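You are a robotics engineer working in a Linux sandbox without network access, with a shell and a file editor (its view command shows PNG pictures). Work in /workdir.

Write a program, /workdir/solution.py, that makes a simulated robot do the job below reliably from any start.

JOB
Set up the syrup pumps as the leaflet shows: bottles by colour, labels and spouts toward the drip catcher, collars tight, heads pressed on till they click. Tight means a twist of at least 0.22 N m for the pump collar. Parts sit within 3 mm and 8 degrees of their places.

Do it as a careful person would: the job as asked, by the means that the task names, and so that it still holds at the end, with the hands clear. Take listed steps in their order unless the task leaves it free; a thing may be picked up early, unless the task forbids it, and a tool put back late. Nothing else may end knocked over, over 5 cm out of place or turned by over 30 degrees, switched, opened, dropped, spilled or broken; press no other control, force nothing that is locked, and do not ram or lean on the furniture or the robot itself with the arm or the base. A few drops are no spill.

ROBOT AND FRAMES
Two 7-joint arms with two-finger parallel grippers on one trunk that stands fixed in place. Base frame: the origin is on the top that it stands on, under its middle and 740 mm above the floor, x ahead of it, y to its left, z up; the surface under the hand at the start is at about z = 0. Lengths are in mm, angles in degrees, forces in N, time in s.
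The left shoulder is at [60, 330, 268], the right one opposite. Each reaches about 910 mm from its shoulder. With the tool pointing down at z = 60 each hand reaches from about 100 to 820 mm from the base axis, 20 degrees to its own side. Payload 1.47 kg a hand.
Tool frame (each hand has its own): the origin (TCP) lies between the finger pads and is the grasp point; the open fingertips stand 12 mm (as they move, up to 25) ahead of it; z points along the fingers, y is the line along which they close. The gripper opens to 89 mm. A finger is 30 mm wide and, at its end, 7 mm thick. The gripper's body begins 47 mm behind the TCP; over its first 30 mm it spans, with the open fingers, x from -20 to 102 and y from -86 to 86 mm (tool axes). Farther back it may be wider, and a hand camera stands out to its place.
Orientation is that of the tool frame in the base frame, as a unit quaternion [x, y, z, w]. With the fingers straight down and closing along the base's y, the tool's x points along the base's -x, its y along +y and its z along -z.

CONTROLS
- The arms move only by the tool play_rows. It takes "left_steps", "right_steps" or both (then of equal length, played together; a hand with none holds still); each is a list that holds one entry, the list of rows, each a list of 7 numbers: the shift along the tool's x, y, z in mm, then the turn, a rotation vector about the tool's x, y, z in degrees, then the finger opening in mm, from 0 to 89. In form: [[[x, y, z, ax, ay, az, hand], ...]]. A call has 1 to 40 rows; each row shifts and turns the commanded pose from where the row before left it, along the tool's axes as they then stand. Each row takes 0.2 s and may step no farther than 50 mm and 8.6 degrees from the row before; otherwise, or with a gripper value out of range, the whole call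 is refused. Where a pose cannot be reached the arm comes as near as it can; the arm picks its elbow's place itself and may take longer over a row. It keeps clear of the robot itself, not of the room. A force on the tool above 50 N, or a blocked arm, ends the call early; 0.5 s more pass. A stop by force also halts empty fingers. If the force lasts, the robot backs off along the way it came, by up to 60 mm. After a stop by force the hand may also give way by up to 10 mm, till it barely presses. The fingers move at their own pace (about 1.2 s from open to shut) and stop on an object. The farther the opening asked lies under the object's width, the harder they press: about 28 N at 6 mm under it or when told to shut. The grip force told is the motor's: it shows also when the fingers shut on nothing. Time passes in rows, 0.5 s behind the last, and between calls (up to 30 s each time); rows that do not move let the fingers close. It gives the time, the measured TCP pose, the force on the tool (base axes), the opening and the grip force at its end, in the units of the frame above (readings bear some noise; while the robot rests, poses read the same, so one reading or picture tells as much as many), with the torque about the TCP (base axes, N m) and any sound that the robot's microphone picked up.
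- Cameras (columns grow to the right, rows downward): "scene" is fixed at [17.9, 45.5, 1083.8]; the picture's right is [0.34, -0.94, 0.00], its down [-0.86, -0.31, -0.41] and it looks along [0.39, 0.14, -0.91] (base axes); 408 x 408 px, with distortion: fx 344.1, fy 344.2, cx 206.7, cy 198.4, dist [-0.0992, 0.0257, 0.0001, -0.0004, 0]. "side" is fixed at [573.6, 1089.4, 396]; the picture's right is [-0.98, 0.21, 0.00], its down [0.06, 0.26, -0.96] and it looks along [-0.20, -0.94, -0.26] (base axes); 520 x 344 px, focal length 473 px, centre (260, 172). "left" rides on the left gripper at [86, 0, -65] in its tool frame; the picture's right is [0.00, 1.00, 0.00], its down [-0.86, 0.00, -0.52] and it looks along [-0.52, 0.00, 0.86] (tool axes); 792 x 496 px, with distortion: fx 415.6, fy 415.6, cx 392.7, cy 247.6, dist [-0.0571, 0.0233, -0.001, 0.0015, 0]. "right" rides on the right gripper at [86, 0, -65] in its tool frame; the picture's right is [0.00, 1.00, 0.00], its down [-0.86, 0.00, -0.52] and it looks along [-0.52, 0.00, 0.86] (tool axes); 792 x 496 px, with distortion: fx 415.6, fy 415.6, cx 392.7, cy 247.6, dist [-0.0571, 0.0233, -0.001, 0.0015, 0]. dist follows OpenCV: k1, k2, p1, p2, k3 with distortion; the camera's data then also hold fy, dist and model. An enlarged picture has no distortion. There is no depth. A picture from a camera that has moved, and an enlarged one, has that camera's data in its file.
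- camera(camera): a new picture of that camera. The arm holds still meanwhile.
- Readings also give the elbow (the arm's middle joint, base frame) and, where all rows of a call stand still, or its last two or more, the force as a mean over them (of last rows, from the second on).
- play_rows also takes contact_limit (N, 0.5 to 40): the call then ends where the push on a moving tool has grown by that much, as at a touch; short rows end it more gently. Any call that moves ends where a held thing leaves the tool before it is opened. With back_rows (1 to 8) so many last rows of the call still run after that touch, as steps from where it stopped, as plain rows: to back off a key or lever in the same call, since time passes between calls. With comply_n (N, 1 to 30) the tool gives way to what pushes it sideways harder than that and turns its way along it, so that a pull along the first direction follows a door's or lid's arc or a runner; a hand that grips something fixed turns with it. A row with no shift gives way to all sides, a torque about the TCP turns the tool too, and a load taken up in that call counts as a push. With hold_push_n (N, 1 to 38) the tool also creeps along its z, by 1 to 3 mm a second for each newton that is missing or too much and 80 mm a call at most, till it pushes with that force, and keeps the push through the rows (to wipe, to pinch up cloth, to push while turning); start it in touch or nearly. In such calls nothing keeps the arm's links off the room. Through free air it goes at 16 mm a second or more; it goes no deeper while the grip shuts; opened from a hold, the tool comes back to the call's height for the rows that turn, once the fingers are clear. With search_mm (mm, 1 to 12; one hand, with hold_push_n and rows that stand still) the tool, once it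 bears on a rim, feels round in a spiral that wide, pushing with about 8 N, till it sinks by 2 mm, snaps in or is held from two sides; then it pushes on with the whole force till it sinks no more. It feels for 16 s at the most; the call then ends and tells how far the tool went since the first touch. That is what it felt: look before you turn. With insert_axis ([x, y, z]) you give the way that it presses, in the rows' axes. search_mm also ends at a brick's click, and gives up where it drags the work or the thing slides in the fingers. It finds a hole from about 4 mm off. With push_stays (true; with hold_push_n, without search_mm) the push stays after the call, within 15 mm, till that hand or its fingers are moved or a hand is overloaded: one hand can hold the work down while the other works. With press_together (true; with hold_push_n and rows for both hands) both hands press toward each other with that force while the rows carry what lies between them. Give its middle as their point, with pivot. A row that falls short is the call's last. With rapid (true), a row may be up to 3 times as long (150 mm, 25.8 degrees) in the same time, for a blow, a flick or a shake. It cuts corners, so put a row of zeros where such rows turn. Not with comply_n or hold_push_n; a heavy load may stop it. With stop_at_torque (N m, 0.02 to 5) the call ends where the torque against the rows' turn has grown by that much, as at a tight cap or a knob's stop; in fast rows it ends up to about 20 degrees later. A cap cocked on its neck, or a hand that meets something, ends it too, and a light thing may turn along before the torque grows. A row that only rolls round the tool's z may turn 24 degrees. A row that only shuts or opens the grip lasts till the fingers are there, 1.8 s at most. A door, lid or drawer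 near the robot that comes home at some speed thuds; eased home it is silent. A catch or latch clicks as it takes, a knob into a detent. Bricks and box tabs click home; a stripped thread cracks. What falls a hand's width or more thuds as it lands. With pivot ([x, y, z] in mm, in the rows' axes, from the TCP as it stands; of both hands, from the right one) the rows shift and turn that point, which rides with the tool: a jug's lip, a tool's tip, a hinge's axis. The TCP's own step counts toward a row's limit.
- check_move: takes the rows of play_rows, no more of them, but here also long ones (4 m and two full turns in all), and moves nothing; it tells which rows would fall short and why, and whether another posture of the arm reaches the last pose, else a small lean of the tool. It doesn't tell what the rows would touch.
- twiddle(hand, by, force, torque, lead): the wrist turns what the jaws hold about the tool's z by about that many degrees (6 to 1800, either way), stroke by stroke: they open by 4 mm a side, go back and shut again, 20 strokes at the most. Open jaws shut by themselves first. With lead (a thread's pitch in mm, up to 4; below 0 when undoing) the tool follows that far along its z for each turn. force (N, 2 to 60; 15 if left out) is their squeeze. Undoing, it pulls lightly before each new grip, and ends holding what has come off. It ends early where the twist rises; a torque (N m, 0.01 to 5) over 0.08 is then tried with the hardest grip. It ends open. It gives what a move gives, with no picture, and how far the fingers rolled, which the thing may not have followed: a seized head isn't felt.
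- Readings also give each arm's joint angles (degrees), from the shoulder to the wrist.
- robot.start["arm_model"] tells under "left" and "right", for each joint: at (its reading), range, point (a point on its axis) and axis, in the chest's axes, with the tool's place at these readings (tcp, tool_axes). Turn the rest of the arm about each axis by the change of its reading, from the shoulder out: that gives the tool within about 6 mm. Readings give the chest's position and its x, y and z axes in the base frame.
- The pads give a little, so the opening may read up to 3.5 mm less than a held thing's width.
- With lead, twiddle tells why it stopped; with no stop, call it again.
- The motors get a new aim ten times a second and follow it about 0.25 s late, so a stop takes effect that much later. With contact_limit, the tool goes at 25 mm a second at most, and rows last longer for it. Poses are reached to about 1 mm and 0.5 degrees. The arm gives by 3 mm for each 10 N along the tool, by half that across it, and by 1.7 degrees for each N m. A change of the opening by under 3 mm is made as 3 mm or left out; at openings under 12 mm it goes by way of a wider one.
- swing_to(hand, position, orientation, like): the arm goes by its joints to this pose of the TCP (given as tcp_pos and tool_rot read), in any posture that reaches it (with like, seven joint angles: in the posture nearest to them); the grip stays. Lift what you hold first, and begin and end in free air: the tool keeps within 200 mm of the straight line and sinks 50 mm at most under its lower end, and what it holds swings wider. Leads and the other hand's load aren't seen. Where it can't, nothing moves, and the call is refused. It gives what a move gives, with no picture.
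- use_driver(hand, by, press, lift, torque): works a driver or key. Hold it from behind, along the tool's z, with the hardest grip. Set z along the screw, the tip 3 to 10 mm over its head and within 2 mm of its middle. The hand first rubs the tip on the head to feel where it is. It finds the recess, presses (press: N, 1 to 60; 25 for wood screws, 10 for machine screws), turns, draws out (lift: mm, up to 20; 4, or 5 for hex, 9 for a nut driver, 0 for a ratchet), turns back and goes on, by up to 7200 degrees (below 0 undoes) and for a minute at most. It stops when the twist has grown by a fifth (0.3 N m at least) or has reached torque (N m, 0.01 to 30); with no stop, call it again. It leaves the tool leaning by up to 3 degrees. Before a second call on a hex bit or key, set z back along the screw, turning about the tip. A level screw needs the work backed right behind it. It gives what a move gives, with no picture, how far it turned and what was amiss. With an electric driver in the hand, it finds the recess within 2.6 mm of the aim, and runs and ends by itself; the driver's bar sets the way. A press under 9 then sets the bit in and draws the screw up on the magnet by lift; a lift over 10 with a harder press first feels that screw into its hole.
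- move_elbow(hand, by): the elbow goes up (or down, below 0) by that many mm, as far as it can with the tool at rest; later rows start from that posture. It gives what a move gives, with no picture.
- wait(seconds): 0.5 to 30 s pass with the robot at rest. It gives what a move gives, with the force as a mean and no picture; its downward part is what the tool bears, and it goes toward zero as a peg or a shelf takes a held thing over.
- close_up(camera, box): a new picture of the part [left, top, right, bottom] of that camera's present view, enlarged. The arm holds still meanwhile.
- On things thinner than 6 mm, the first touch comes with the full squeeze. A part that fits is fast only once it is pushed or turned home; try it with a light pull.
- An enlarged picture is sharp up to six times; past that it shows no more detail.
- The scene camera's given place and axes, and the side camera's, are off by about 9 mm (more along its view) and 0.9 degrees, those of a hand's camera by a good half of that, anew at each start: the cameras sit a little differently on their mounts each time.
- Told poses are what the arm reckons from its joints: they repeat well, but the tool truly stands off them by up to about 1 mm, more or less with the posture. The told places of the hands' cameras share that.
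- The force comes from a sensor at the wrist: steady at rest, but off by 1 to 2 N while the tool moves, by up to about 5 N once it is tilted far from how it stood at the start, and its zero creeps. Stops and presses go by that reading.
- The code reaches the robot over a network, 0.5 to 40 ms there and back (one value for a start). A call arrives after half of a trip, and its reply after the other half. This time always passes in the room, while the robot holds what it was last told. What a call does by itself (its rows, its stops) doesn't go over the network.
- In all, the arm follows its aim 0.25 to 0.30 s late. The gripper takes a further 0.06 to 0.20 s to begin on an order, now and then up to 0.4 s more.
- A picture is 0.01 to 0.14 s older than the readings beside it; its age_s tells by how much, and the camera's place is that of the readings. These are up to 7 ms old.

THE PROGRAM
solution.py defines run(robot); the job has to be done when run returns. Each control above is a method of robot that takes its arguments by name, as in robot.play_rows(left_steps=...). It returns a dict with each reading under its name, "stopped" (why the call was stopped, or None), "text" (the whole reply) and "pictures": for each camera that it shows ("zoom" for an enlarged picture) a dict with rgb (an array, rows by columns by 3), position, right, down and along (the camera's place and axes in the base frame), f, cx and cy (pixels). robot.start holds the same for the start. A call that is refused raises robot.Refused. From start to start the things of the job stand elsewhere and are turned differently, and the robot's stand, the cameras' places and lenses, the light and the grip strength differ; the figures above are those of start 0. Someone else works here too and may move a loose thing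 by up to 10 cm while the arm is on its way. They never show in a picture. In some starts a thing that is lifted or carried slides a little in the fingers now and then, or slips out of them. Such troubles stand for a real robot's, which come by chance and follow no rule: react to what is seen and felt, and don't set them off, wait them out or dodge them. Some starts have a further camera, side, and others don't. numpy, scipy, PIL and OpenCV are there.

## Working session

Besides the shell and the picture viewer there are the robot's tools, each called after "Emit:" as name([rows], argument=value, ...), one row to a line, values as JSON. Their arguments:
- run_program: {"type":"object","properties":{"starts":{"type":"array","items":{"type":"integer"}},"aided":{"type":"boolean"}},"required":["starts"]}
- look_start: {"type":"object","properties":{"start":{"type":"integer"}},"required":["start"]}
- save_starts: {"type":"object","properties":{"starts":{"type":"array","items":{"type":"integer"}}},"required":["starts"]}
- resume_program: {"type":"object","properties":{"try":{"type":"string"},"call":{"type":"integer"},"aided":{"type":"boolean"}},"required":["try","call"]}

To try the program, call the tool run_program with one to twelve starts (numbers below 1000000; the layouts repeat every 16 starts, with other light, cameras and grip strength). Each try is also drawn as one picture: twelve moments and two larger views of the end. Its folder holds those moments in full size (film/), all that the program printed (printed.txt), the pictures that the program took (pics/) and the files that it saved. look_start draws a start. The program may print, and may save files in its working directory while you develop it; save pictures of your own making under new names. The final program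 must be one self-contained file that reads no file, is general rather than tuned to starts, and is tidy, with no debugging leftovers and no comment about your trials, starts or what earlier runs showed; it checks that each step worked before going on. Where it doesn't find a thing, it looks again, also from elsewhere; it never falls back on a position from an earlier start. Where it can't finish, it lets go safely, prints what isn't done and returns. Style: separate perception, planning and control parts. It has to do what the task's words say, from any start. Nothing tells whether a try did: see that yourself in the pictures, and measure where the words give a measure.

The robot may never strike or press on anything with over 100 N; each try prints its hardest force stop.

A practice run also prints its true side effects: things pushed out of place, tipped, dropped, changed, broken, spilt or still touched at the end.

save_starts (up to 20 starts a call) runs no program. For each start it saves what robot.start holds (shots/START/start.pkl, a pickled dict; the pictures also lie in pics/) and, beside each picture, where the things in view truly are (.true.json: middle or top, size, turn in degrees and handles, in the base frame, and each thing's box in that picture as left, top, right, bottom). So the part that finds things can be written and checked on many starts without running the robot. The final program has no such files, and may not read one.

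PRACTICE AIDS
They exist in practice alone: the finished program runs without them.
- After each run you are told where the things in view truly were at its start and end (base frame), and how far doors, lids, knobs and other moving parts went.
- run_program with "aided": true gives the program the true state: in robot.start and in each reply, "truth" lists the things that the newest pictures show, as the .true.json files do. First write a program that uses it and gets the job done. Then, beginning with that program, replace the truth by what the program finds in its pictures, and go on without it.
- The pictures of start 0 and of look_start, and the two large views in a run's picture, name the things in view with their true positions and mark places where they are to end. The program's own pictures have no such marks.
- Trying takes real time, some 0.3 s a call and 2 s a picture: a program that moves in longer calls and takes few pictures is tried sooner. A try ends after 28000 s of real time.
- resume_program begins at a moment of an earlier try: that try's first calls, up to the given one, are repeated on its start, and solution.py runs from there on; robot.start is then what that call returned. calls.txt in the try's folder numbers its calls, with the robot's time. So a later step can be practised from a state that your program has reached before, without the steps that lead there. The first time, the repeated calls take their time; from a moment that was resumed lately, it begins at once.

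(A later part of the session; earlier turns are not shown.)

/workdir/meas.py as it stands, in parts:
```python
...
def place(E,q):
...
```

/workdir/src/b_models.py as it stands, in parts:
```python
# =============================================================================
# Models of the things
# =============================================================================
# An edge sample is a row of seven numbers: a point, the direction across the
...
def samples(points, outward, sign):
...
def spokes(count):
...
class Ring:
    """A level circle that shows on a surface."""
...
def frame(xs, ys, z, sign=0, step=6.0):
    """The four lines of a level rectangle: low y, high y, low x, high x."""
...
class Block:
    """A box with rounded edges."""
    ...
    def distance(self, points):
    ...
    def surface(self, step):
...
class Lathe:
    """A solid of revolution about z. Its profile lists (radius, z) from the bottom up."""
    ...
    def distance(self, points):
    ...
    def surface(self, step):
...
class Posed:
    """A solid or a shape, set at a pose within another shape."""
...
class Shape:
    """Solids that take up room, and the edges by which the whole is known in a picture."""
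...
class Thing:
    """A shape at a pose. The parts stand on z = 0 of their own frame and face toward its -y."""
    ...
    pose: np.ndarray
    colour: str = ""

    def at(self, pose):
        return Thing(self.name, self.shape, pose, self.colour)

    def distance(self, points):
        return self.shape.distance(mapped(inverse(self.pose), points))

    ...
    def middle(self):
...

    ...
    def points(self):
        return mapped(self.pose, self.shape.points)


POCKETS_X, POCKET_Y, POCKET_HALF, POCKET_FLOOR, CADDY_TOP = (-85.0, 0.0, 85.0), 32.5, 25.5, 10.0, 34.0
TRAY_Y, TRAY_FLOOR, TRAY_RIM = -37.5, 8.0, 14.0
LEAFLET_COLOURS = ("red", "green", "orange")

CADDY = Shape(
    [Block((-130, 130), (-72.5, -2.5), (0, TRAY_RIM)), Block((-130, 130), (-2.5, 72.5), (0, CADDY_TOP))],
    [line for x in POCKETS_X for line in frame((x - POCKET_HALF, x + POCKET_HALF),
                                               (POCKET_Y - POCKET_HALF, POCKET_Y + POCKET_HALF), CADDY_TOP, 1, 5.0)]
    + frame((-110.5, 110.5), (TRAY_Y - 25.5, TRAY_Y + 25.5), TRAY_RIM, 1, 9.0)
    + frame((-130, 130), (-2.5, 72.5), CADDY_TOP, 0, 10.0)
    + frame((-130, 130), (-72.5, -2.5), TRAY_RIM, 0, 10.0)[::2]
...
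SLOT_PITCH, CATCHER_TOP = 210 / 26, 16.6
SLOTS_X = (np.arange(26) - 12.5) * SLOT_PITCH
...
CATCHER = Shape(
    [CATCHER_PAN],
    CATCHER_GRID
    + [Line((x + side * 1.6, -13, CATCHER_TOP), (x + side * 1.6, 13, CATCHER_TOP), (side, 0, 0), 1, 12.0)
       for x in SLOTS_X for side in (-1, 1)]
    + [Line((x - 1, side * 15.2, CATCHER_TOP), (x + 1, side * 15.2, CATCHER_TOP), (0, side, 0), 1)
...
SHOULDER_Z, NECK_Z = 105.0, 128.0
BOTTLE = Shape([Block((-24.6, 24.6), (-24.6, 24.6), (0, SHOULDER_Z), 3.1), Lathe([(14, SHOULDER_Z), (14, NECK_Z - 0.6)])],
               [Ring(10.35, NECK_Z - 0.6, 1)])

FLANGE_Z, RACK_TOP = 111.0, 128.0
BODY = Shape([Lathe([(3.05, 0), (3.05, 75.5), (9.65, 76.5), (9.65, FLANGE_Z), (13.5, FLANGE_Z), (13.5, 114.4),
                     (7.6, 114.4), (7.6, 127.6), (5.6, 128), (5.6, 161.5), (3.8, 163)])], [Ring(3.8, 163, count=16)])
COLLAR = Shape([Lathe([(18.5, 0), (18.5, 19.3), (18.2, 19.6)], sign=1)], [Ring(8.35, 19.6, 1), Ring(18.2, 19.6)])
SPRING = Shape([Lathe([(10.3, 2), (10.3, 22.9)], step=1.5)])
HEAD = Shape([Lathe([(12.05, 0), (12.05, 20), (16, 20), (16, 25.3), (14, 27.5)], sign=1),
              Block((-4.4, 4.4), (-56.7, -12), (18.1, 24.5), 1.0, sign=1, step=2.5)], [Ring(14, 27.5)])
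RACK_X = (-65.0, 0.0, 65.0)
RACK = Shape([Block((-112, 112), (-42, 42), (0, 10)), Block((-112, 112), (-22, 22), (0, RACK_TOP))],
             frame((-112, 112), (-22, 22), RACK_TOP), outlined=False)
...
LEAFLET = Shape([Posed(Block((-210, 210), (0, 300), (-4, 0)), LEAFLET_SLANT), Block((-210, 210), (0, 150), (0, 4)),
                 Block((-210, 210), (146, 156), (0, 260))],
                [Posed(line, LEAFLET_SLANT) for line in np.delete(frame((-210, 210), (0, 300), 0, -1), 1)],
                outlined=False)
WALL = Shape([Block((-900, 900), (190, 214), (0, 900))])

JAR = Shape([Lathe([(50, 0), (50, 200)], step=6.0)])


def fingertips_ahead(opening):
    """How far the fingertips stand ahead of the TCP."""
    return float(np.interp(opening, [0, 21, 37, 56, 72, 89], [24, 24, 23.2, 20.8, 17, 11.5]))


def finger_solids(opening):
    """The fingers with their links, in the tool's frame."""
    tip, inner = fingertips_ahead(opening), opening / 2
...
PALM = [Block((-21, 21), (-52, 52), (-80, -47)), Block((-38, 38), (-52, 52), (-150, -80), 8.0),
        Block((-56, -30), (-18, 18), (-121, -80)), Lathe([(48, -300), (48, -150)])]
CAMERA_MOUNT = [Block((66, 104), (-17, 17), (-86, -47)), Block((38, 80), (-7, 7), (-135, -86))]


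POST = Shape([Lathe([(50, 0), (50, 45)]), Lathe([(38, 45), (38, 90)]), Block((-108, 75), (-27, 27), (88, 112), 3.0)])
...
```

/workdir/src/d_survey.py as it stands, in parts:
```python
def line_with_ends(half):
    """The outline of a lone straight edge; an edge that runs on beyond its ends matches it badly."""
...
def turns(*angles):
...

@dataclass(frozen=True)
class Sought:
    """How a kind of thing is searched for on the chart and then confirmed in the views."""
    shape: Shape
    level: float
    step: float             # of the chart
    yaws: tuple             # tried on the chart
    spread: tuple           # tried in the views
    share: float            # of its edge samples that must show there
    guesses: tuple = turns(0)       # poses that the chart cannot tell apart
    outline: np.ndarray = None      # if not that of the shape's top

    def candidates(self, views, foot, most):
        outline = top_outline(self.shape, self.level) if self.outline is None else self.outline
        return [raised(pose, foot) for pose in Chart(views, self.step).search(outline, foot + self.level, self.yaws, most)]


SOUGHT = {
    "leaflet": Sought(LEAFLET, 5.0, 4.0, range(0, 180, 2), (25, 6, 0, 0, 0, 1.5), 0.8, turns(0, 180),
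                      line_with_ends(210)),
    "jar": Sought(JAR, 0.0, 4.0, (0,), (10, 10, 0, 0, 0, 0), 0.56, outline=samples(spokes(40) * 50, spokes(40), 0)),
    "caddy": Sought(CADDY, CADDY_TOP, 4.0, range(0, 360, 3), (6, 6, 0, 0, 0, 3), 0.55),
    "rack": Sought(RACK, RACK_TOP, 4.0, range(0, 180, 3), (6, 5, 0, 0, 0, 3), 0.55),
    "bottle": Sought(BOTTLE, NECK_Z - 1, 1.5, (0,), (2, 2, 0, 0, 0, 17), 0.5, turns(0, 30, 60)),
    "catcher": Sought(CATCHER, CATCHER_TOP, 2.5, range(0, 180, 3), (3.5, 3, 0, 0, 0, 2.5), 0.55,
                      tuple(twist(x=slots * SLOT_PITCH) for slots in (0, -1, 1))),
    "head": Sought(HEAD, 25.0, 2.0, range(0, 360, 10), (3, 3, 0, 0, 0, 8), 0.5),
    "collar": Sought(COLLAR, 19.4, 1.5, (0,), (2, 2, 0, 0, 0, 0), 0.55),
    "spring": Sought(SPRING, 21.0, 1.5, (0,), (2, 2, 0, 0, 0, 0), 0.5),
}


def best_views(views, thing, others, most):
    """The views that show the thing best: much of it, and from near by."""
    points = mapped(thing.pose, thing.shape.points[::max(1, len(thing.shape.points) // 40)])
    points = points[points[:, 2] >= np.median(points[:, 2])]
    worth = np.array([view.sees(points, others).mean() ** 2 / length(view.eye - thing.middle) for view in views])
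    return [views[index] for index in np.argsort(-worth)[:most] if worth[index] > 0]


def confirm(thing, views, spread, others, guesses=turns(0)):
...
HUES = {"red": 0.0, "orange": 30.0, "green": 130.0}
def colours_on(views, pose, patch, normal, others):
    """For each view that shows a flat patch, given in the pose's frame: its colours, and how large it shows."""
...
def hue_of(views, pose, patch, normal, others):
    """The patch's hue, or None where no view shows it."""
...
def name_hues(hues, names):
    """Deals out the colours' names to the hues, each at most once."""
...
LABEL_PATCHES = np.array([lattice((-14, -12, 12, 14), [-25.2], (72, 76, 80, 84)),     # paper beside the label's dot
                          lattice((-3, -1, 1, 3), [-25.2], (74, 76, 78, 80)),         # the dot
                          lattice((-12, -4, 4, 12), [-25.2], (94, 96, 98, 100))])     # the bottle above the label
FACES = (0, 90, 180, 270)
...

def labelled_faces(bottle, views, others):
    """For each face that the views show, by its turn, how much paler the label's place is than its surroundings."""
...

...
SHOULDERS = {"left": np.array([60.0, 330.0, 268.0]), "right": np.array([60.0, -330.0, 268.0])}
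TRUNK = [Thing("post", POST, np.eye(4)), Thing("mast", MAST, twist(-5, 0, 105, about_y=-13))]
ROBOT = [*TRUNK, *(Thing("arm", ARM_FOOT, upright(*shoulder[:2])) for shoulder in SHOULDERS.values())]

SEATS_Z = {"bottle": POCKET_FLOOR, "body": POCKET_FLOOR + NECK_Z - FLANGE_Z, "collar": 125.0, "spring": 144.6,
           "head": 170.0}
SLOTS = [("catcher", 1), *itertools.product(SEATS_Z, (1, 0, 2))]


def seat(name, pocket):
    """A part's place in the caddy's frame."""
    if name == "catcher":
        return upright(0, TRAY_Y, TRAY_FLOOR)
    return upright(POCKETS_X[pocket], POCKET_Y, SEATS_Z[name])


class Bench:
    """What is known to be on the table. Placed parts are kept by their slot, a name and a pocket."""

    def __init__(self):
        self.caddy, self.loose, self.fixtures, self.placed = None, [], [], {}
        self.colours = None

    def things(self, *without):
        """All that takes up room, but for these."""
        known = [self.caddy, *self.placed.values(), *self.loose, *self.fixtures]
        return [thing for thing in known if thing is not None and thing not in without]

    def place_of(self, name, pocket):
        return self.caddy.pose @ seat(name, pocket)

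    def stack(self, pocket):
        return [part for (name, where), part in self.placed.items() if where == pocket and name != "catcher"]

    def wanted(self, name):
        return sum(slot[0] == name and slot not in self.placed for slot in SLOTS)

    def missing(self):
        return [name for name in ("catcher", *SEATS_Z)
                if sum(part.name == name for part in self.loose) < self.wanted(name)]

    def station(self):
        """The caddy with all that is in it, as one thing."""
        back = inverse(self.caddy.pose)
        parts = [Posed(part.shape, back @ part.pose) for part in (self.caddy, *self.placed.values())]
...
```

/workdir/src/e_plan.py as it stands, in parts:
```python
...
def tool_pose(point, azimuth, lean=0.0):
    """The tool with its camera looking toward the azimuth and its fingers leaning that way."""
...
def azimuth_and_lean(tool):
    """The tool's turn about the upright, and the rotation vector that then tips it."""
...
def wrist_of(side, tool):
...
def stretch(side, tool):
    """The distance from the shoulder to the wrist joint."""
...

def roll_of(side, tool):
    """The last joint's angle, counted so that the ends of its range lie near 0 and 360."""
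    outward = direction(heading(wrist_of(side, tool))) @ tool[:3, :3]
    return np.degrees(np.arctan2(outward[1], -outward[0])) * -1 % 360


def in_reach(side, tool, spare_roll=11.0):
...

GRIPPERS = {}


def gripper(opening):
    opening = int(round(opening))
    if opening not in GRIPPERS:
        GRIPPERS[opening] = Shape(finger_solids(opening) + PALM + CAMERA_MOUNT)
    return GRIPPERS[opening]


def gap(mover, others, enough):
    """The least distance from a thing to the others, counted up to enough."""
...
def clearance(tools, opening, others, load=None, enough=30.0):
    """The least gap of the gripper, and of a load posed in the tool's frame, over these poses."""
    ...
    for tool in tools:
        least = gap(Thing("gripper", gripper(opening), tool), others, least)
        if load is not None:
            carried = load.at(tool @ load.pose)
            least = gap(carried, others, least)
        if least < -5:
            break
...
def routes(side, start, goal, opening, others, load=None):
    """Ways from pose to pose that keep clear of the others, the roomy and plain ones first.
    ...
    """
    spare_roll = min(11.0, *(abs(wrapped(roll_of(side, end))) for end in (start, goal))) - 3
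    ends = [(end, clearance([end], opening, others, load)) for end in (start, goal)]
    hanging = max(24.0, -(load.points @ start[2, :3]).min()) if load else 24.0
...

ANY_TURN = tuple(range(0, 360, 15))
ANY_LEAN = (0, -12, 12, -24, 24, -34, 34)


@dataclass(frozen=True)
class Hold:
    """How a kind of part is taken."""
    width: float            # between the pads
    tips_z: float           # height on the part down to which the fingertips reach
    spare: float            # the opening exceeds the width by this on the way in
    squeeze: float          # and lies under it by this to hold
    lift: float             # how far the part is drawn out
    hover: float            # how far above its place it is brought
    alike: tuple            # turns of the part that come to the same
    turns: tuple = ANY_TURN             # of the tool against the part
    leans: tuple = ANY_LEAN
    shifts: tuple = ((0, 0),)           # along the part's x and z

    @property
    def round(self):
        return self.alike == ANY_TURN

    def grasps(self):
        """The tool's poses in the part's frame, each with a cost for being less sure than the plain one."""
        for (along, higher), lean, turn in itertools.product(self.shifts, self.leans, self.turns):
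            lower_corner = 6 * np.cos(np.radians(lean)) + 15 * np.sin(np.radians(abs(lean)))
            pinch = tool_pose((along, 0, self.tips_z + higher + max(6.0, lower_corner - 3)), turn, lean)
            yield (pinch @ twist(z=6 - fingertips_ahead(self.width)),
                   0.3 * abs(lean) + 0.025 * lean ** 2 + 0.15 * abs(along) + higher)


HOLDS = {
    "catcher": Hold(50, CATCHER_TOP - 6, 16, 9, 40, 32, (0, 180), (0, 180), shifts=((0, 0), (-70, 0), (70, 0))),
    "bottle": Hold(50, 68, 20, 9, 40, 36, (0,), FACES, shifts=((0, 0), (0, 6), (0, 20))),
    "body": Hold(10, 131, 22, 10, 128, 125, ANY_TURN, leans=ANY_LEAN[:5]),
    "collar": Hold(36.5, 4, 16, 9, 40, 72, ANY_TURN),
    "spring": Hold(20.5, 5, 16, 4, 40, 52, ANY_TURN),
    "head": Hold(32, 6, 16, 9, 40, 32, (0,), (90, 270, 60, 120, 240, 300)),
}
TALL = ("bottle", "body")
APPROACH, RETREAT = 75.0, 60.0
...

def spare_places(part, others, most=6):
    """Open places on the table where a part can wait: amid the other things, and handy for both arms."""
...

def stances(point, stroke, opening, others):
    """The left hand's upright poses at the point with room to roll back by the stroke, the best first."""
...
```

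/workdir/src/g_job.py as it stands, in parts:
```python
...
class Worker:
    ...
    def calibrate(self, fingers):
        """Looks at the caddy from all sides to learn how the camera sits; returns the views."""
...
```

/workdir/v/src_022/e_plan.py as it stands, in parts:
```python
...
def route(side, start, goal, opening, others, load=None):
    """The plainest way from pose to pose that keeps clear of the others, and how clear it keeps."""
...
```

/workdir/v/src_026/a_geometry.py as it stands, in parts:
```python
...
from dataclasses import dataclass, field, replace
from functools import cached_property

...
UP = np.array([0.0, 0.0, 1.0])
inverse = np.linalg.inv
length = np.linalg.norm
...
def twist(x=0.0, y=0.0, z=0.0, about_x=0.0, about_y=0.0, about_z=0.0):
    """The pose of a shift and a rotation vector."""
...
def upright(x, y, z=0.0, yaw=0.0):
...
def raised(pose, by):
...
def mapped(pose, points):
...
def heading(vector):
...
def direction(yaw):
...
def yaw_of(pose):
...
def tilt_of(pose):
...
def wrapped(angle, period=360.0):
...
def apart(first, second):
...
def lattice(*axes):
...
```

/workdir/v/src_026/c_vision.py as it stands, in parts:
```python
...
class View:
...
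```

```bash
cd /workdir; rm -rf v/src_029; cp -r src v/src_029
python3 - <<'E'
import re
def sub(f,a,b,n=1):
    s=open(f).read(); assert s.count(a)>=1,(f,a); open(f,'w').write(s.replace(a,b) if n==0 else s.replace(a,b,n))
f='src/b_models.py'
sub(f,'''    colour: str = ""

    def at(self, pose):
        return Thing(self.name, self.shape, pose, self.colour)
''','''    colour: str = ""
    label_turns: tuple = (0,)       # a bottle's label may face -y after any of these turns of its frame

    def at(self, pose):
        return replace(self, pose=pose)
''')
sub(f,'''        return mapped(self.pose, self.shape.points)

''','''        return mapped(self.pose, self.shape.points)

    @property
    def standing(self):
        return tilt_of(self.pose) < 15


def joined(name, things):
    """The things as one, at the pose of the first."""
    back = inverse(things[0].pose)
    return Thing(name, Shape([Posed(thing.shape, back @ thing.pose) for thing in things]), things[0].pose)

''')
sub(f,'''BOTTLE = Shape([Block((-24.6, 24.6), (-24.6, 24.6), (0, SHOULDER_Z), 3.1), Lathe([(14, SHOULDER_Z), (14, NECK_Z - 0.6)])],
               [Ring(10.35, NECK_Z - 0.6, 1)])''','''BOTTLE = Shape([Block((-24.6, 24.6), (-24.6, 24.6), (0, SHOULDER_Z), 3.1),
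                Lathe([(14, SHOULDER_Z), (14, NECK_Z - 0.6)])], [Ring(10.35, NECK_Z - 0.6, 1)])''')
sub(f,'''JAR = Shape([Lathe([(50, 0), (50, 200)], step=6.0)])
''','''JAR = Shape([Lathe([(50, 0), (50, 200)], step=6.0)])

PARTS = {"catcher": CATCHER, "bottle": BOTTLE, "body": BODY, "collar": COLLAR, "spring": SPRING, "head": HEAD}


def resting(shape, tipped, rolled=0.0):
    """The shape's pose on a level after it has turned about its own axis and then tipped over toward x."""
    turn = twist(about_y=tipped) @ twist(about_z=rolled)
    return twist(*-mapped(turn, shape.middle)[:2], -mapped(turn, shape.surface(2.0))[:, 2].min()) @ turn
''')
sub(f,'''CAMERA_MOUNT = [Block((66, 104), (-17, 17), (-86, -47)), Block((38, 80), (-7, 7), (-135, -86))]

''','''CAMERA_MOUNT = [Block((66, 104), (-17, 17), (-86, -47)), Block((38, 80), (-7, 7), (-135, -86))]
WRIST_ROOM = Lathe([(48, -305), (118, -275), (118, -222), (48, -190)])
''')
sub(f,'''# Models of the things
''','''# Models of the things
''')

f='src/d_survey.py'
s=open(f).read()
a=s.index('@dataclass(frozen=True)\nclass Sought'); b=s.index('HUES = ')
s=s[:a]+'''@dataclass(frozen=True)
class Sought:
    """How a kind of thing is searched for on the chart and then confirmed in the views."""
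    shape: Shape
    level: float
    step: float                     # of the chart
    yaws: tuple                     # tried on the chart
    spread: tuple                   # tried in the views
    share: float                    # of its edge samples that must show there
    guesses: tuple = turns(0)       # poses that the chart cannot tell apart
    outline: np.ndarray = None      # if not that of the shape's top
    rest: np.ndarray = field(default_factory=twist)

    def candidates(self, views, foot, most):
        outline = top_outline(Posed(self.shape, self.rest), self.level) if self.outline is None else self.outline
        poses = Chart(views, self.step).search(outline, foot + self.level, self.yaws, most)
        return [raised(pose, foot) @ self.rest for pose in poses]


SOUGHT = {
    "leaflet": Sought(LEAFLET, 5.0, 4.0, range(0, 180, 2), (25, 6, 0, 0, 0, 1.5), 0.8, turns(0, 180),
                      line_with_ends(210)),
    "jar": Sought(JAR, 0.0, 4.0, (0,), (10, 10, 0, 0, 0, 0), 0.56, outline=samples(spokes(40) * 50, spokes(40), 0)),
    "caddy": Sought(CADDY, CADDY_TOP, 4.0, range(0, 360, 3), (6, 6, 0, 0, 0, 3), 0.55),
    "rack": Sought(RACK, RACK_TOP, 4.0, range(0, 180, 3), (6, 5, 0, 0, 0, 3), 0.55),
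    "bottle": Sought(BOTTLE, NECK_Z - 1, 1.5, (0,), (2, 2, 0, 0, 0, 17), 0.5, turns(0, 30, 60)),
    "catcher": Sought(CATCHER, CATCHER_TOP, 2.5, range(0, 180, 3), (4.2, 3, 0, 0, 0, 2.5), 0.55),
    "head": Sought(HEAD, 25.0, 2.0, range(0, 360, 10), (3, 3, 0, 0, 0, 8), 0.5),
    "collar": Sought(COLLAR, 19.4, 1.5, (0,), (2, 2, 0, 0, 0, 0), 0.55),
    "spring": Sought(SPRING, 21.0, 1.5, (0,), (2, 2, 0, 0, 0, 0), 0.5),
}

# The ways in which a part comes to rest after a fall.
FALLEN = {
    "catcher": [],
    "bottle": [Sought(BOTTLE, 46.0, 2.5, range(0, 180, 5), (4, 4, 0, 0, 0, 4), 0.55,
                      (twist(), twist(z=SHOULDER_Z, about_x=180)), rest=resting(BOTTLE, 90))],
    "body": [Sought(BODY, 12.0, 1.5, range(0, 360, 3), (4, 4, 0, 0, 0, 3), 0.5, rest=resting(BODY, 84.6))],
    "collar": [Sought(COLLAR, 19.4, 1.5, (0,), (2, 2, 0, 0, 0, 0), 0.55, rest=resting(COLLAR, 180)),
               Sought(COLLAR, 20.0, 1.5, range(0, 180, 10), (3, 3, 0, 0, 0, 8), 0.55,
                      (twist(), twist(z=COLLAR.height, about_x=180)), rest=resting(COLLAR, 90))],
    "spring": [Sought(SPRING, 10.3, 1.5, range(0, 180, 10), (3, 3, 0, 0, 0, 10), 0.55, rest=resting(SPRING, 90))],
    "head": [Sought(HEAD, 6.0, 2.0, range(0, 360, 10), (3, 3, 0, 0, 0, 8), 0.55, rest=resting(HEAD, 180)),
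             *(Sought(HEAD, 10.0, 2.0, range(0, 360, 10), (3, 3, 0, 0, 0, 8), 0.55,
                      rest=resting(HEAD, 78.7, rolled)) for rolled in (12, 168))],
}


def best_views(views, thing, others, most):
    """The views that show the thing best: much of it, and from near by."""
    points = mapped(thing.pose, thing.shape.points[::max(1, len(thing.shape.points) // 40)])
    points = points[points[:, 2] >= np.median(points[:, 2])]
    worth = np.array([view.sees(points, others).mean() ** 2 / length(view.eye - thing.middle) for view in views])
    return [views[index] for index in np.argsort(-worth)[:most] if worth[index] > 0]


def slots_astray(catcher, views, others):
    """By how many slots the catcher's row of slots in the views is shifted against its pose."""
    shifts = np.arange(-3, 4)
    xs = SLOTS_X[0] + np.arange(shifts[0], len(SLOTS_X) + shifts[-1]) * SLOT_PITCH
    points, votes = mapped(catcher.pose, lattice(xs, (-8, 8, -17.6, 17.6), [CATCHER_TOP + 0.5])), np.zeros(len(xs))
    for view in views:
        seen = view.sees(points, others).reshape(-1, 4).all(1)
        tones = np.log(read_pixels(view.rgb, view.project(points)).mean(1) + 4).reshape(-1, 4)
        darker = tones[:, 2:].min(1) - tones[:, :2].max(1)
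        if seen.any() and (usual := np.median(darker[seen])) > 0.1:
            votes += seen * (np.clip(darker / usual, 0, 1) - 0.4)
    return shifts[np.argmax(np.convolve(votes, np.ones(len(SLOTS_X)), "valid") - 0.1 * np.abs(shifts))]


def locate(thing, views, spread, others):
    """The thing's match near its pose; the spread counts along level axes."""
    match = fit(thing, views, spread, others=others, axes=thing.pose if thing.standing else twist(*thing.middle))
    if thing.name == "catcher" and (astray := slots_astray(thing.at(match.pose), views, others)):
        return fit(thing.at(match.pose @ twist(x=astray * SLOT_PITCH)), views, np.minimum(spread, 1), others=others)
    return match


def confirm(thing, views, spread, others, guesses=turns(0)):
    """The thing's best match near its pose, in the views that show it best."""
    near = best_views(views, thing, others, 4)
    return max((locate(thing.at(thing.pose @ guess), near, spread, others) for guess in guesses),
               key=lambda match: match.share)


def overlaps(thing, others):
    """Whether the thing would stand in the room that another takes up."""
    points = mapped(thing.pose, (thing.shape.points + thing.shape.middle) / 2)
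    return any(other.distance(points).min() < 0 for other in others
               if length(other.middle - thing.middle) < other.shape.radius + thing.shape.radius)


def sightings(name, sought, count, views, others, foot=0.0):
    """The good matches of what is sought on the foot's level, clear of the others; count is how many are expected."""
    good, tried = [], 0
    for pose in sought.candidates(views, foot, 24):
        thing = Thing(name, sought.shape, pose)
        if not overlaps(thing, others):
            match, tried = confirm(thing, views, sought.spread, others, sought.guesses), tried + 1
            if match.good(sought.share) and not overlaps(thing.at(match.pose), others):
                good.append(match)
        if tried >= count + 2 and len(good) >= count:
            break
    NOTE(name, tried, good)
    return good


def clearest(name, shape, matches, count):
    """Up to so many things at the best of the matches, no two in one place."""
    found = []
    for match in sorted(matches, key=lambda match: -match.share):
        thing = Thing(name, shape, match.pose)
        if len(found) < count and not overlaps(thing, found):
            found.append(thing)
    return found


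def find(name, count, views, others, foot=0.0):
    return clearest(name, SOUGHT[name].shape, sightings(name, SOUGHT[name], count, views, others, foot), count)


def bodies_in(rack, views, others):
    """The good matches of bodies that hang in the rack."""
    hung = [Thing("body", BODY, rack.pose @ twist(x, 0, RACK_TOP - FLANGE_Z)) for x in RACK_X]
    matches = [confirm(body, views, (3, 3, 0, 0, 0, 0), [rack, *others]) for body in hung]
    NOTE("bodies", [round(match.share, 2) for match in matches])
    return [match for match in matches if match.good()]


'''+s[b:]
a=s.index('def labelled_faces'); b=s.index('# ====',a)
s=s[:a]+'''def hue_of_bottle(bottle, views):
    """The hue of the side that lies uppermost."""
    if bottle.standing:
        return hue_of(views, bottle.pose, spokes(16) * 19 + UP * SHOULDER_Z, UP, []) or 0.0
    up = bottle.pose[2, :3]
    return hue_of(views, bottle.pose, lattice([0], spaced(-16, 16, 4), (95, 99)) + 25.2 * up, up, []) or 0.0


def shows_label(pose, views, others):
    """Whether the -y side of a bottle at this pose bears the label; None where no view shows that side."""
    shown = list(colours_on(views, pose, LABEL_PATCHES.reshape(-1, 3), (0, -1, 0), others))
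    if not shown or max(size for _, size in shown) < 0.2:
        return None
    pale = np.log([np.median(colours.min(1).reshape(3, -1), axis=1) for colours, _ in shown])
    NOTE("label", yaw_of(pose), np.average(pale[:, 0] - pale[:, 1:].max(1), weights=[size ** 2 for _, size in shown]))
    return bool(np.average(pale[:, 0] - pale[:, 1:].max(1), weights=[size ** 2 for _, size in shown]) > 0.4)


def narrow_label(bottle, views, others):
    """Strikes out the sides that the views show bare. Once one side is left, it becomes the bottle's -y side."""
    shown = {turn: shows_label(bottle.pose @ twist(about_z=turn), views, others) for turn in bottle.label_turns}
    left = [turn for turn in shown if shown[turn]] or [turn for turn in shown if shown[turn] is None] or FACES
    if len(left) == 1:
        bottle.pose, left = bottle.pose @ twist(about_z=left[0]), [0]
    bottle.label_turns = tuple(left)


'''+s[b:]
a=s.index('SEATS_Z = ')
s=s[:a]+'''SEATS_Z = {"bottle": POCKET_FLOOR, "body": POCKET_FLOOR + NECK_Z - FLANGE_Z, "collar": 125.0, "spring": 144.6,
           "head": 170.0}
UNFASTENED = {"collar": 9.0, "head": 6.0}       # how much higher these rest till they are screwed or pressed down
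SLOTS = [("catcher", 1), *itertools.product(SEATS_Z, (1, 0, 2))]


def seat(name, pocket):
    """A part's place in the caddy's frame."""
    if name == "catcher":
        return upright(0, TRAY_Y, TRAY_FLOOR)
    return upright(POCKETS_X[pocket], POCKET_Y, SEATS_Z[name])


class Bench:
    """What is known to be on the table. Placed parts are kept by their slot, a name and a pocket."""

    def __init__(self):
        self.caddy, self.loose, self.fixtures, self.placed = None, [], [], {}
        self.colours = None     # of the pockets
        self.astray = set()     # the kinds of parts of which one may have fallen

    def things(self, *without):
        """All that takes up room, but for these."""
        known = [self.caddy, *self.placed.values(), *self.loose, *self.fixtures]
        return [thing for thing in known if thing is not None and thing not in without]

    def place_of(self, name, pocket):
        return self.caddy.pose @ seat(name, pocket)

    def stack(self, pocket):
        return [part for (name, where), part in self.placed.items() if where == pocket and name != "catcher"]

    def open_pockets(self, name):
        return [pocket for kind, pocket in SLOTS if kind == name and (kind, pocket) not in self.placed]

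    def missing(self):
        return [name for name in PARTS if sum(part.name == name for part in self.loose) < len(self.open_pockets(name))]

    def pocket_under(self, part):
        """The open pocket in or over which a loose part stands, or None."""
        return next((pocket for pocket in self.open_pockets(part.name)
                     if part.standing and apart(part.pose, self.place_of(part.name, pocket)) < 20), None)

    def sits(self, part, pocket):
        """Whether a part that stands over the pocket is the right one, and is down on its seat."""
        offset = inverse(self.place_of(part.name, pocket)) @ part.pose
        if part.name == "bottle" and not (part.colour == self.colours[pocket] and part.label_turns == (0,)
                                          and abs(yaw_of(offset)) < 8):
            return False
        return length(offset[:2, 3]) < 5 and -3 < offset[2, 3] < UNFASTENED.get(part.name, 0.0) + 2.7

    def note_seated(self):
        """Counts the loose parts that sit on their seats as placed."""
        for part in list(self.loose):
            if (pocket := self.pocket_under(part)) is not None and self.sits(part, pocket):
                self.loose.remove(part)
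                self.placed[part.name, pocket] = part

    def move_station(self, pose):
        change = pose @ inverse(self.caddy.pose)
        for part in (self.caddy, *self.placed.values()):
            part.pose = change @ part.pose

    def find_caddy(self, views):
        """Finds the caddy, and with it how the camera sits. Tells whether it did."""
        for pose in SOUGHT["caddy"].candidates(views, 0.0, 4):
            caddy = Thing("caddy", CADDY, pose)
            views[0].mount.error = np.zeros(6)
            match = calibrate(views[0].mount, best_views(views, caddy, [], 6), caddy, 18.0)
            NOTE("caddy", match, views[0].mount.error)
            if match.good(0.72):
                self.caddy = caddy.at(upright(*match.pose[:2, 3], 0, yaw_of(match.pose)))
                return True
        return False

    def find_station(self, views):
        """Finds the caddy anew, with whatever is in it. Tells whether it did."""
        station = joined("station", [self.caddy, *self.placed.values()])
        best = confirm(station, views, (5, 5, 0, 0, 0, 2), ROBOT)
        if not best.good(0.55):
            guesses = SOUGHT["caddy"].candidates(views, 0.0, 4)
            guesses += [catcher.pose @ twist(about_z=turn) @ twist(y=-TRAY_Y, z=-TRAY_FLOOR) for turn in (0, 180)
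                        for catcher in find("catcher", 1, views, ROBOT, TRAY_FLOOR)]
            best = max([best, *(confirm(station.at(pose), views, (6, 6, 0, 0, 0, 3), ROBOT) for pose in guesses)],
                       key=lambda match: match.share)
        NOTE("station", best)
        if best.good(0.45):
            self.move_station(best.pose)
        return best.good(0.45)

    def find_fixtures(self, views):
        """Finds what is not to be moved; returns the matches of the bodies in the rack."""
        self.fixtures = [thing for thing in self.fixtures if thing.name != "rack"]
        if not any(thing.name == "wall" for thing in self.fixtures):
            self.fixtures = find("leaflet", 1, views, [self.caddy, *ROBOT])
            self.fixtures += [Thing("wall", WALL, leaflet.pose) for leaflet in self.fixtures]
            self.fixtures += find("jar", 1, views, self.things() + ROBOT)
        racks = {rack: bodies_in(rack, views, self.things()) for rack in find("rack", 2, views, self.things() + ROBOT)}
        if not racks:
            return []
        self.fixtures.append(max(racks, key=lambda rack: len(racks[rack])))
        return racks[self.fixtures[-1]]

    def strays(self, name, views):
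        """The good matches of parts that have fallen: onto the table, onto the catcher, or onto an open seat."""
        others = self.things() + ROBOT
        matches = [match for sought in FALLEN[name] for match in sightings(name, sought, 1, views, others)]
        if name in ("collar", "spring", "head"):
            matches += [match for sought in (SOUGHT[name], *FALLEN[name]) for match
                        in sightings(name, sought, 1, views, others, TRAY_FLOOR + CATCHER_TOP)
                        if self.placed["catcher", 1].distance(match.pose[None, :3, 3])[0] < 30]
        for pocket in self.open_pockets(name):
            part = Thing(name, PARTS[name], raised(self.place_of(name, pocket), UNFASTENED.get(name, 0.0) + 4))
            guesses = turns(*range(0, 360, 15)) if name == "head" else turns(0)
            match = confirm(part, views, (3, 3, 6, 0, 0, 8 if name == "head" else 0), others, guesses)
            NOTE("on its seat", name, pocket, match)
            matches += [match] * match.good(0.6)
        return matches

    def take_stock(self, views):
        """Finds the fixtures and all loose parts, the large ones first."""
        self.loose = []
        hung = self.find_fixtures(views)
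        for name in ("body", "bottle", "catcher", "head", "collar", "spring"):
            if count := len(self.open_pockets(name)):
                matches = hung if name == "body" else sightings(name, SOUGHT[name], count, views, self.things() + ROBOT)
                matches += self.strays(name, views) if name in self.astray else []
                self.loose += clearest(name, PARTS[name], matches, count)
        bottles = [part for part in self.loose if part.name == "bottle"]
        colours = set(HUES) - {part.colour for part in self.placed.values()}
        for bottle, colour in zip(bottles, name_hues([hue_of_bottle(bottle, views) for bottle in bottles], colours)):
            bottle.colour, bottle.label_turns = colour, FACES
        NOTE("stock", self.loose, self.fixtures)
'''
open(f,'w').write(s)
E
ls runs/029_start23 | grep -v "^v\|^state"; tail -c 1500 runs/029_start23/printed.txt; ls runs/029_start23/film | head -20
```

```text
calls.txt
film
film.png
log.txt
pics
printed.txt
solution.py
00_0s.png
01_32s.png
02_61s.png
03_121s.png
04_150s.png
05_199s.png
06_263s.png
07_328s.png
08_466s.png
09_713s.png
10_883s.png
11_1056s.png
```

```bash
cd /workdir; python3 - <<'E'
def sub(f,a,b,n=1):
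    s=open(f).read(); assert s.count(a)>=1,(f,a); open(f,'w').write(s.replace(a,b) if n==0 else s.replace(a,b,n))
sub('src/d_survey.py','''        if name in ("collar", "spring", "head"):
            matches''','''        if name in ("collar", "spring", "head") and not self.open_pockets("catcher"):
            matches''')
f='src/e_plan.py'
sub(f,'''def roll_of(side, tool):
    """The last joint's angle, counted so that the ends of its range lie near 0 and 360."""
    outward = direction(heading(wrist_of(side, tool))) @ tool[:3, :3]
    return np.degrees(np.arctan2(outward[1], -outward[0])) * -1 % 360
''','''def slant_of(tool):
    """The angle between the fingers and straight down."""
    return 180 - tilt_of(tool)


def slanted(tool):
    return slant_of(tool) > 42


def roll_of(side, tool):
    """About the last joint's angle, counted so that the ends of its range lie near 0 and 360."""
    return (azimuth_and_lean(tool)[0] - heading(wrist_of(side, tool))) % 360
''')
sub(f,'''GRIPPERS = {}


def gripper(opening):
    opening = int(round(opening))
    if opening not in GRIPPERS:
        GRIPPERS[opening] = Shape(finger_solids(opening) + PALM + CAMERA_MOUNT)
    return GRIPPERS[opening]
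''','''
@cache
def gripper_shape(opening, with_wrist):
    return Shape(finger_solids(opening) + PALM + CAMERA_MOUNT + [WRIST_ROOM] * with_wrist)


def gripper_at(tool, opening):
    """The gripper as a thing. The wrist counts where it comes down among the things."""
    return Thing("gripper", gripper_shape(round(opening), bool(slanted(tool))), tool)


def lowest(thing):
    return thing.points[:, 2].min()
''')
sub(f,'''        least = gap(Thing("gripper", gripper(opening), tool), others, least)
        if load is not None:
            carried = load.at(tool @ load.pose)
            least = gap(carried, others, least)
''','''        least = gap(gripper_at(tool, opening), others, least)
        if load is not None:
            least = gap(load.at(tool @ load.pose), others, least)
''')
sub(f,'''    spare_roll = min(11.0, *(abs(wrapped(roll_of(side, end))) for end in (start, goal))) - 3
''','''    others = [TABLE, *others]
    spare_roll = min(11.0, *(abs(wrapped(roll_of(side, end))) for end in (start, goal))) - 3
''')
sub('src/d_survey.py','''TRUNK = [''','''TABLE = Thing("table", Shape([Block((-1500, 1500), (-1500, 1500), (-400, 0))]), np.eye(4))
TRUNK = [''')
sub('src/a_geometry.py','from functools import cached_property','from functools import cache, cached_property')
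s=open(f).read()
a=s.index('ANY_TURN = tuple'); b=s.index('def spare_places')
s=s[:a]+'''ANY_TURN = tuple(range(0, 360, 15))
ANY_LEAN = (0, -12, 12, -24, 24, -34, 34)
ANY_SIDE = (-60, -75, -90, 30, -120, 120, -150, 150)
APPROACH, RETREAT, OVER_TABLE = 75.0, 60.0, 2.0


@dataclass(frozen=True)
class Hold:
    """How a standing part of some kind is taken."""
    width: float            # between the pads
    height: float           # on the part, down to which the fingertips reach
    spare: float            # the opening exceeds the width by this on the way in
    squeeze: float          # and lies under it by this to hold
    lift: float             # how far the part is drawn out
    hover: float            # how far above its place it is brought
    alike: tuple            # turns of the part that come to the same
    turns: tuple = ANY_TURN             # of the tool against the part
    leans: tuple = ANY_LEAN
    shifts: tuple = ((0, 0),)           # along the part's x and z

    def pinch(self, point, turn, lean):
        """The tool's pose that has the point between the pads, just behind their ends."""
        return tool_pose(point, turn, lean) @ twist(z=6 - fingertips_ahead(self.width))

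    def grasps(self, part):
        """The tool's poses in the part's frame, each with a cost for being less sure than the plain one."""
        for (along, higher), lean, turn in itertools.product(self.shifts, self.leans, self.turns):
            lower_corner = 6 * np.cos(np.radians(lean)) + 15 * np.sin(np.radians(abs(lean)))
            yield (self.pinch((along, 0, self.height + higher + max(6.0, lower_corner - 3)), turn, lean),
                   0.3 * abs(lean) + 0.025 * lean ** 2 + 0.15 * abs(along) + higher)


class FallenHold(Hold):
    """How a fallen part is taken: at the height, and so slantwise that the wrist can turn it over."""

    def grasps(self, part):
        down = -part.pose[2, :3]
        spins = (heading(down), heading(down) + 180) if abs(down[2]) < 0.9 else ANY_TURN
        for lean, turn, shallower in itertools.product(self.leans, spins, (0, 4)):
            tool = part.pose @ self.pinch((0, 0, self.height), turn, lean) @ twist(z=-shallower)
            fingers = Thing("fingers", Shape(finger_solids(self.width)[:2]), tool)
            if slant_of(tool) < 66:
                yield inverse(part.pose) @ raised(tool, max(OVER_TABLE + 0.5 - lowest(fingers), 0)), shallower


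HOLDS = {
    "catcher": Hold(50, CATCHER_TOP - 6, 16, 9, 40, 32, (0, 180), (0, 180), shifts=((0, 0), (-70, 0), (70, 0))),
    "bottle": Hold(50, 68, 20, 9, 40, 36, (0,), FACES, shifts=((0, 0), (0, 6), (0, 20))),
    "body": Hold(10, 131, 22, 10, 128, 125, ANY_TURN, leans=ANY_LEAN[:5]),
    "collar": Hold(36.5, 4, 16, 9, 40, 72, ANY_TURN),
    "spring": Hold(20.5, 5, 16, 4, 40, 52, ANY_TURN),
    "head": Hold(32, 6, 16, 9, 40, 32, (0,), (90, 270, 60, 120, 240, 300)),
}
FALLEN_HOLDS = {
    "bottle": FallenHold(50, 80, 20, 9, 40, 36, ANY_TURN, leans=ANY_SIDE[:4]),
    "body": FallenHold(10, 147, 22, 10, 40, 125, ANY_TURN, leans=ANY_SIDE[:4]),
    "collar": FallenHold(36.5, 18.5, 16, 9, 40, 72, ANY_TURN, leans=ANY_SIDE),
    "spring": FallenHold(20.5, 18.5, 16, 4, 40, 52, ANY_TURN, leans=ANY_SIDE[:4]),
    "head": FallenHold(24, 0, 14, 9, 40, 32, ANY_TURN, leans=ANY_SIDE[1:]),
}


def hold_for(part):
    return (HOLDS if part.standing else FALLEN_HOLDS)[part.name]


def backed_off(part, tool, by):
    """The open hand moved back from a part: upward from a high one, else along its own axis."""
    return raised(tool, by) if part.middle[2] > 45 and not slanted(tool) else tool @ twist(z=-by)


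def drawn_out(part, tool):
    """The tool once it has lifted the part clear of where it rests."""
    hold = hold_for(part)
    if not part.standing or slanted(tool):
        return raised(tool, hold.lift)
    return backed_off(part, tool, hold.hover if part.pose[2, 3] > 100 else hold.lift)


@dataclass
class Plan:
    """A way to move a part: the arm, the grasp in the part's frame, and the part's pose at the end."""
    part: Thing
    hold: Hold
    side: str
    held: np.ndarray
    place: np.ndarray
    pocket: int             # None if the place is on the table
    cost: float

    @property
    def grasp(self):
        return self.part.pose @ self.held

    @property
    def release(self):
        return self.place @ self.held


def tightness(gap_left):
    return 60 * np.exp(-gap_left / 5)


def slant_cost(tool):
    return 0.15 * max(slant_of(tool) - 36, 0)


def pick_cost(side, part, tool, others):
    """What it costs to take the part with the tool at this pose; None if that can't be done."""
    hold = hold_for(part)
    way = [*(backed_off(part, tool, by) for by in (0, 25, 50, APPROACH)), drawn_out(part, tool)]
    if not all(in_reach(side, pose) for pose in (way[0], *way[-2:])):
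        return None
    kept = clearance(way, hold.width + hold.spare, others, enough=25.0)
    closed = gripper_at(tool, hold.width + 3)
    if kept < 1 or gap(closed, [part], 5.0) < 0 or lowest(closed) < OVER_TABLE:
        return None
    return (tightness(kept) + slant_cost(tool) + 0.01 * abs(roll_of(side, tool) - 180)
            + 0.15 * max(max(stretch(side, pose) for pose in way[-2:]) - 590, 0))


def place_cost(side, hold, placed, tool, others):
    """What it costs to let a part go with the tool at this pose; None if that can't be done."""
    way = [tool, raised(tool, 30), backed_off(placed, tool, RETREAT), raised(tool, max(hold.hover, RETREAT))]
    if slant_of(tool) > 95 or not all(in_reach(side, pose, 14.0) for pose in (way[0], *way[-2:])):
        return None
    kept = clearance(way, hold.width + 10, others, enough=20.0)
    if kept < 1 or lowest(gripper_at(tool, hold.width)) < OVER_TABLE:
        return None
    return (tightness(kept) + slant_cost(tool) + 0.15 * max(stretch(side, way[-1]) - 570, 0)
            + 0.1 * max(260 - stretch(side, tool), 0))


def plans(side, parts, place, pocket, others, passed=()):
    """The ways to take one of the parts to the place, best first. There the hand may come near the passed things."""
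    found, ends = [], {}
    around = [other for other in others if other not in (*passed, *parts)]
    for part in parts:
        hold = hold_for(part)
        for held, doubt in hold.grasps(part):
            tool, ways = part.pose @ held, []
            if (pick := pick_cost(side, part, tool, [other for other in others if other is not part])) is None:
                continue
            for spin in turns(*hold.alike) if part.at(place).standing else turns(0):
                key, end = tuple(np.round(spin @ held, 2).ravel()), place @ spin @ held
                if key not in ends:
                    ends[key] = place_cost(side, hold, part.at(place @ spin), end, around)
                if ends[key] is not None:
                    cost = doubt + pick + ends[key] + 0.02 * abs(roll_of(side, end) - roll_of(side, tool))
                    ways.append(Plan(part, hold, side, held, place @ spin, pocket, cost))
            found += sorted(ways, key=lambda plan: plan.cost)[:1 if part.standing else None:2]
    return sorted(found, key=lambda plan: plan.cost)


def way_of(plan, start, others):
    """The legs of the tool's whole way for a plan, or None if one of them has no clear route."""
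    part, hold, tool, end = plan.part, plan.hold, plan.grasp, plan.release
    lifted, load = drawn_out(part, tool), part.at(inverse(plan.held))
    there = next(routes(plan.side, start, backed_off(part, tool, APPROACH), hold.width + hold.spare, others), None)
    carry = there and next(routes(plan.side, lifted, raised(end, hold.hover), hold.width,
                                  [other for other in others if other is not part], load), None)
    return carry and [there, [tool], [lifted], carry, [end], [backed_off(part.at(plan.place), end, RETREAT)]]


'''+s[b:]
a=s.index('def stances')
s=s[:a]+'''def stances(point, azimuths, stroke, opening, others):
    """The left hand's upright poses at the point with room to turn on by the stroke, the best first."""
    costs = {}
    for azimuth in azimuths:
        tools = [tool_pose(point, azimuth + turned) for turned in spaced(0, stroke, 20)]
        if all(in_reach("left", tool, 35.0) for tool in tools) and (kept := clearance(tools, opening, others)) > 1:
            costs[azimuth] = tightness(kept) + 0.01 * abs(roll_of("left", tools[0]) + stroke / 2 - 180)
    return [tool_pose(point, azimuth) for azimuth in sorted(costs, key=costs.get)]
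'''
open(f,'w').write(s)
E
grep -n "Shape(\[Block((-1500" src/*.py; sed -n '/^def spare_places/,/^def stances/p' src/e_plan.py | head -5
```

```text
src/d_survey.py:214:TABLE = Thing("table", Shape([Block((-1500, 1500), (-1500, 1500), (-400, 0))]), np.eye(4))
def spare_places(part, others, most=6):
    """Open places on the table where a part can wait: amid the other things, and handy for both arms."""
    middles = np.array([thing.middle[:2] for thing in others if thing.name != "wall"], np.float32)
    hull, spots = cv2.convexHull(middles), lattice(range(100, 600, 25), range(-200, 700, 25), [20])
    spots = spots[[cv2.pointPolygonTest(hull, tuple(spot[:2]), True) > 0 for spot in spots]]
```

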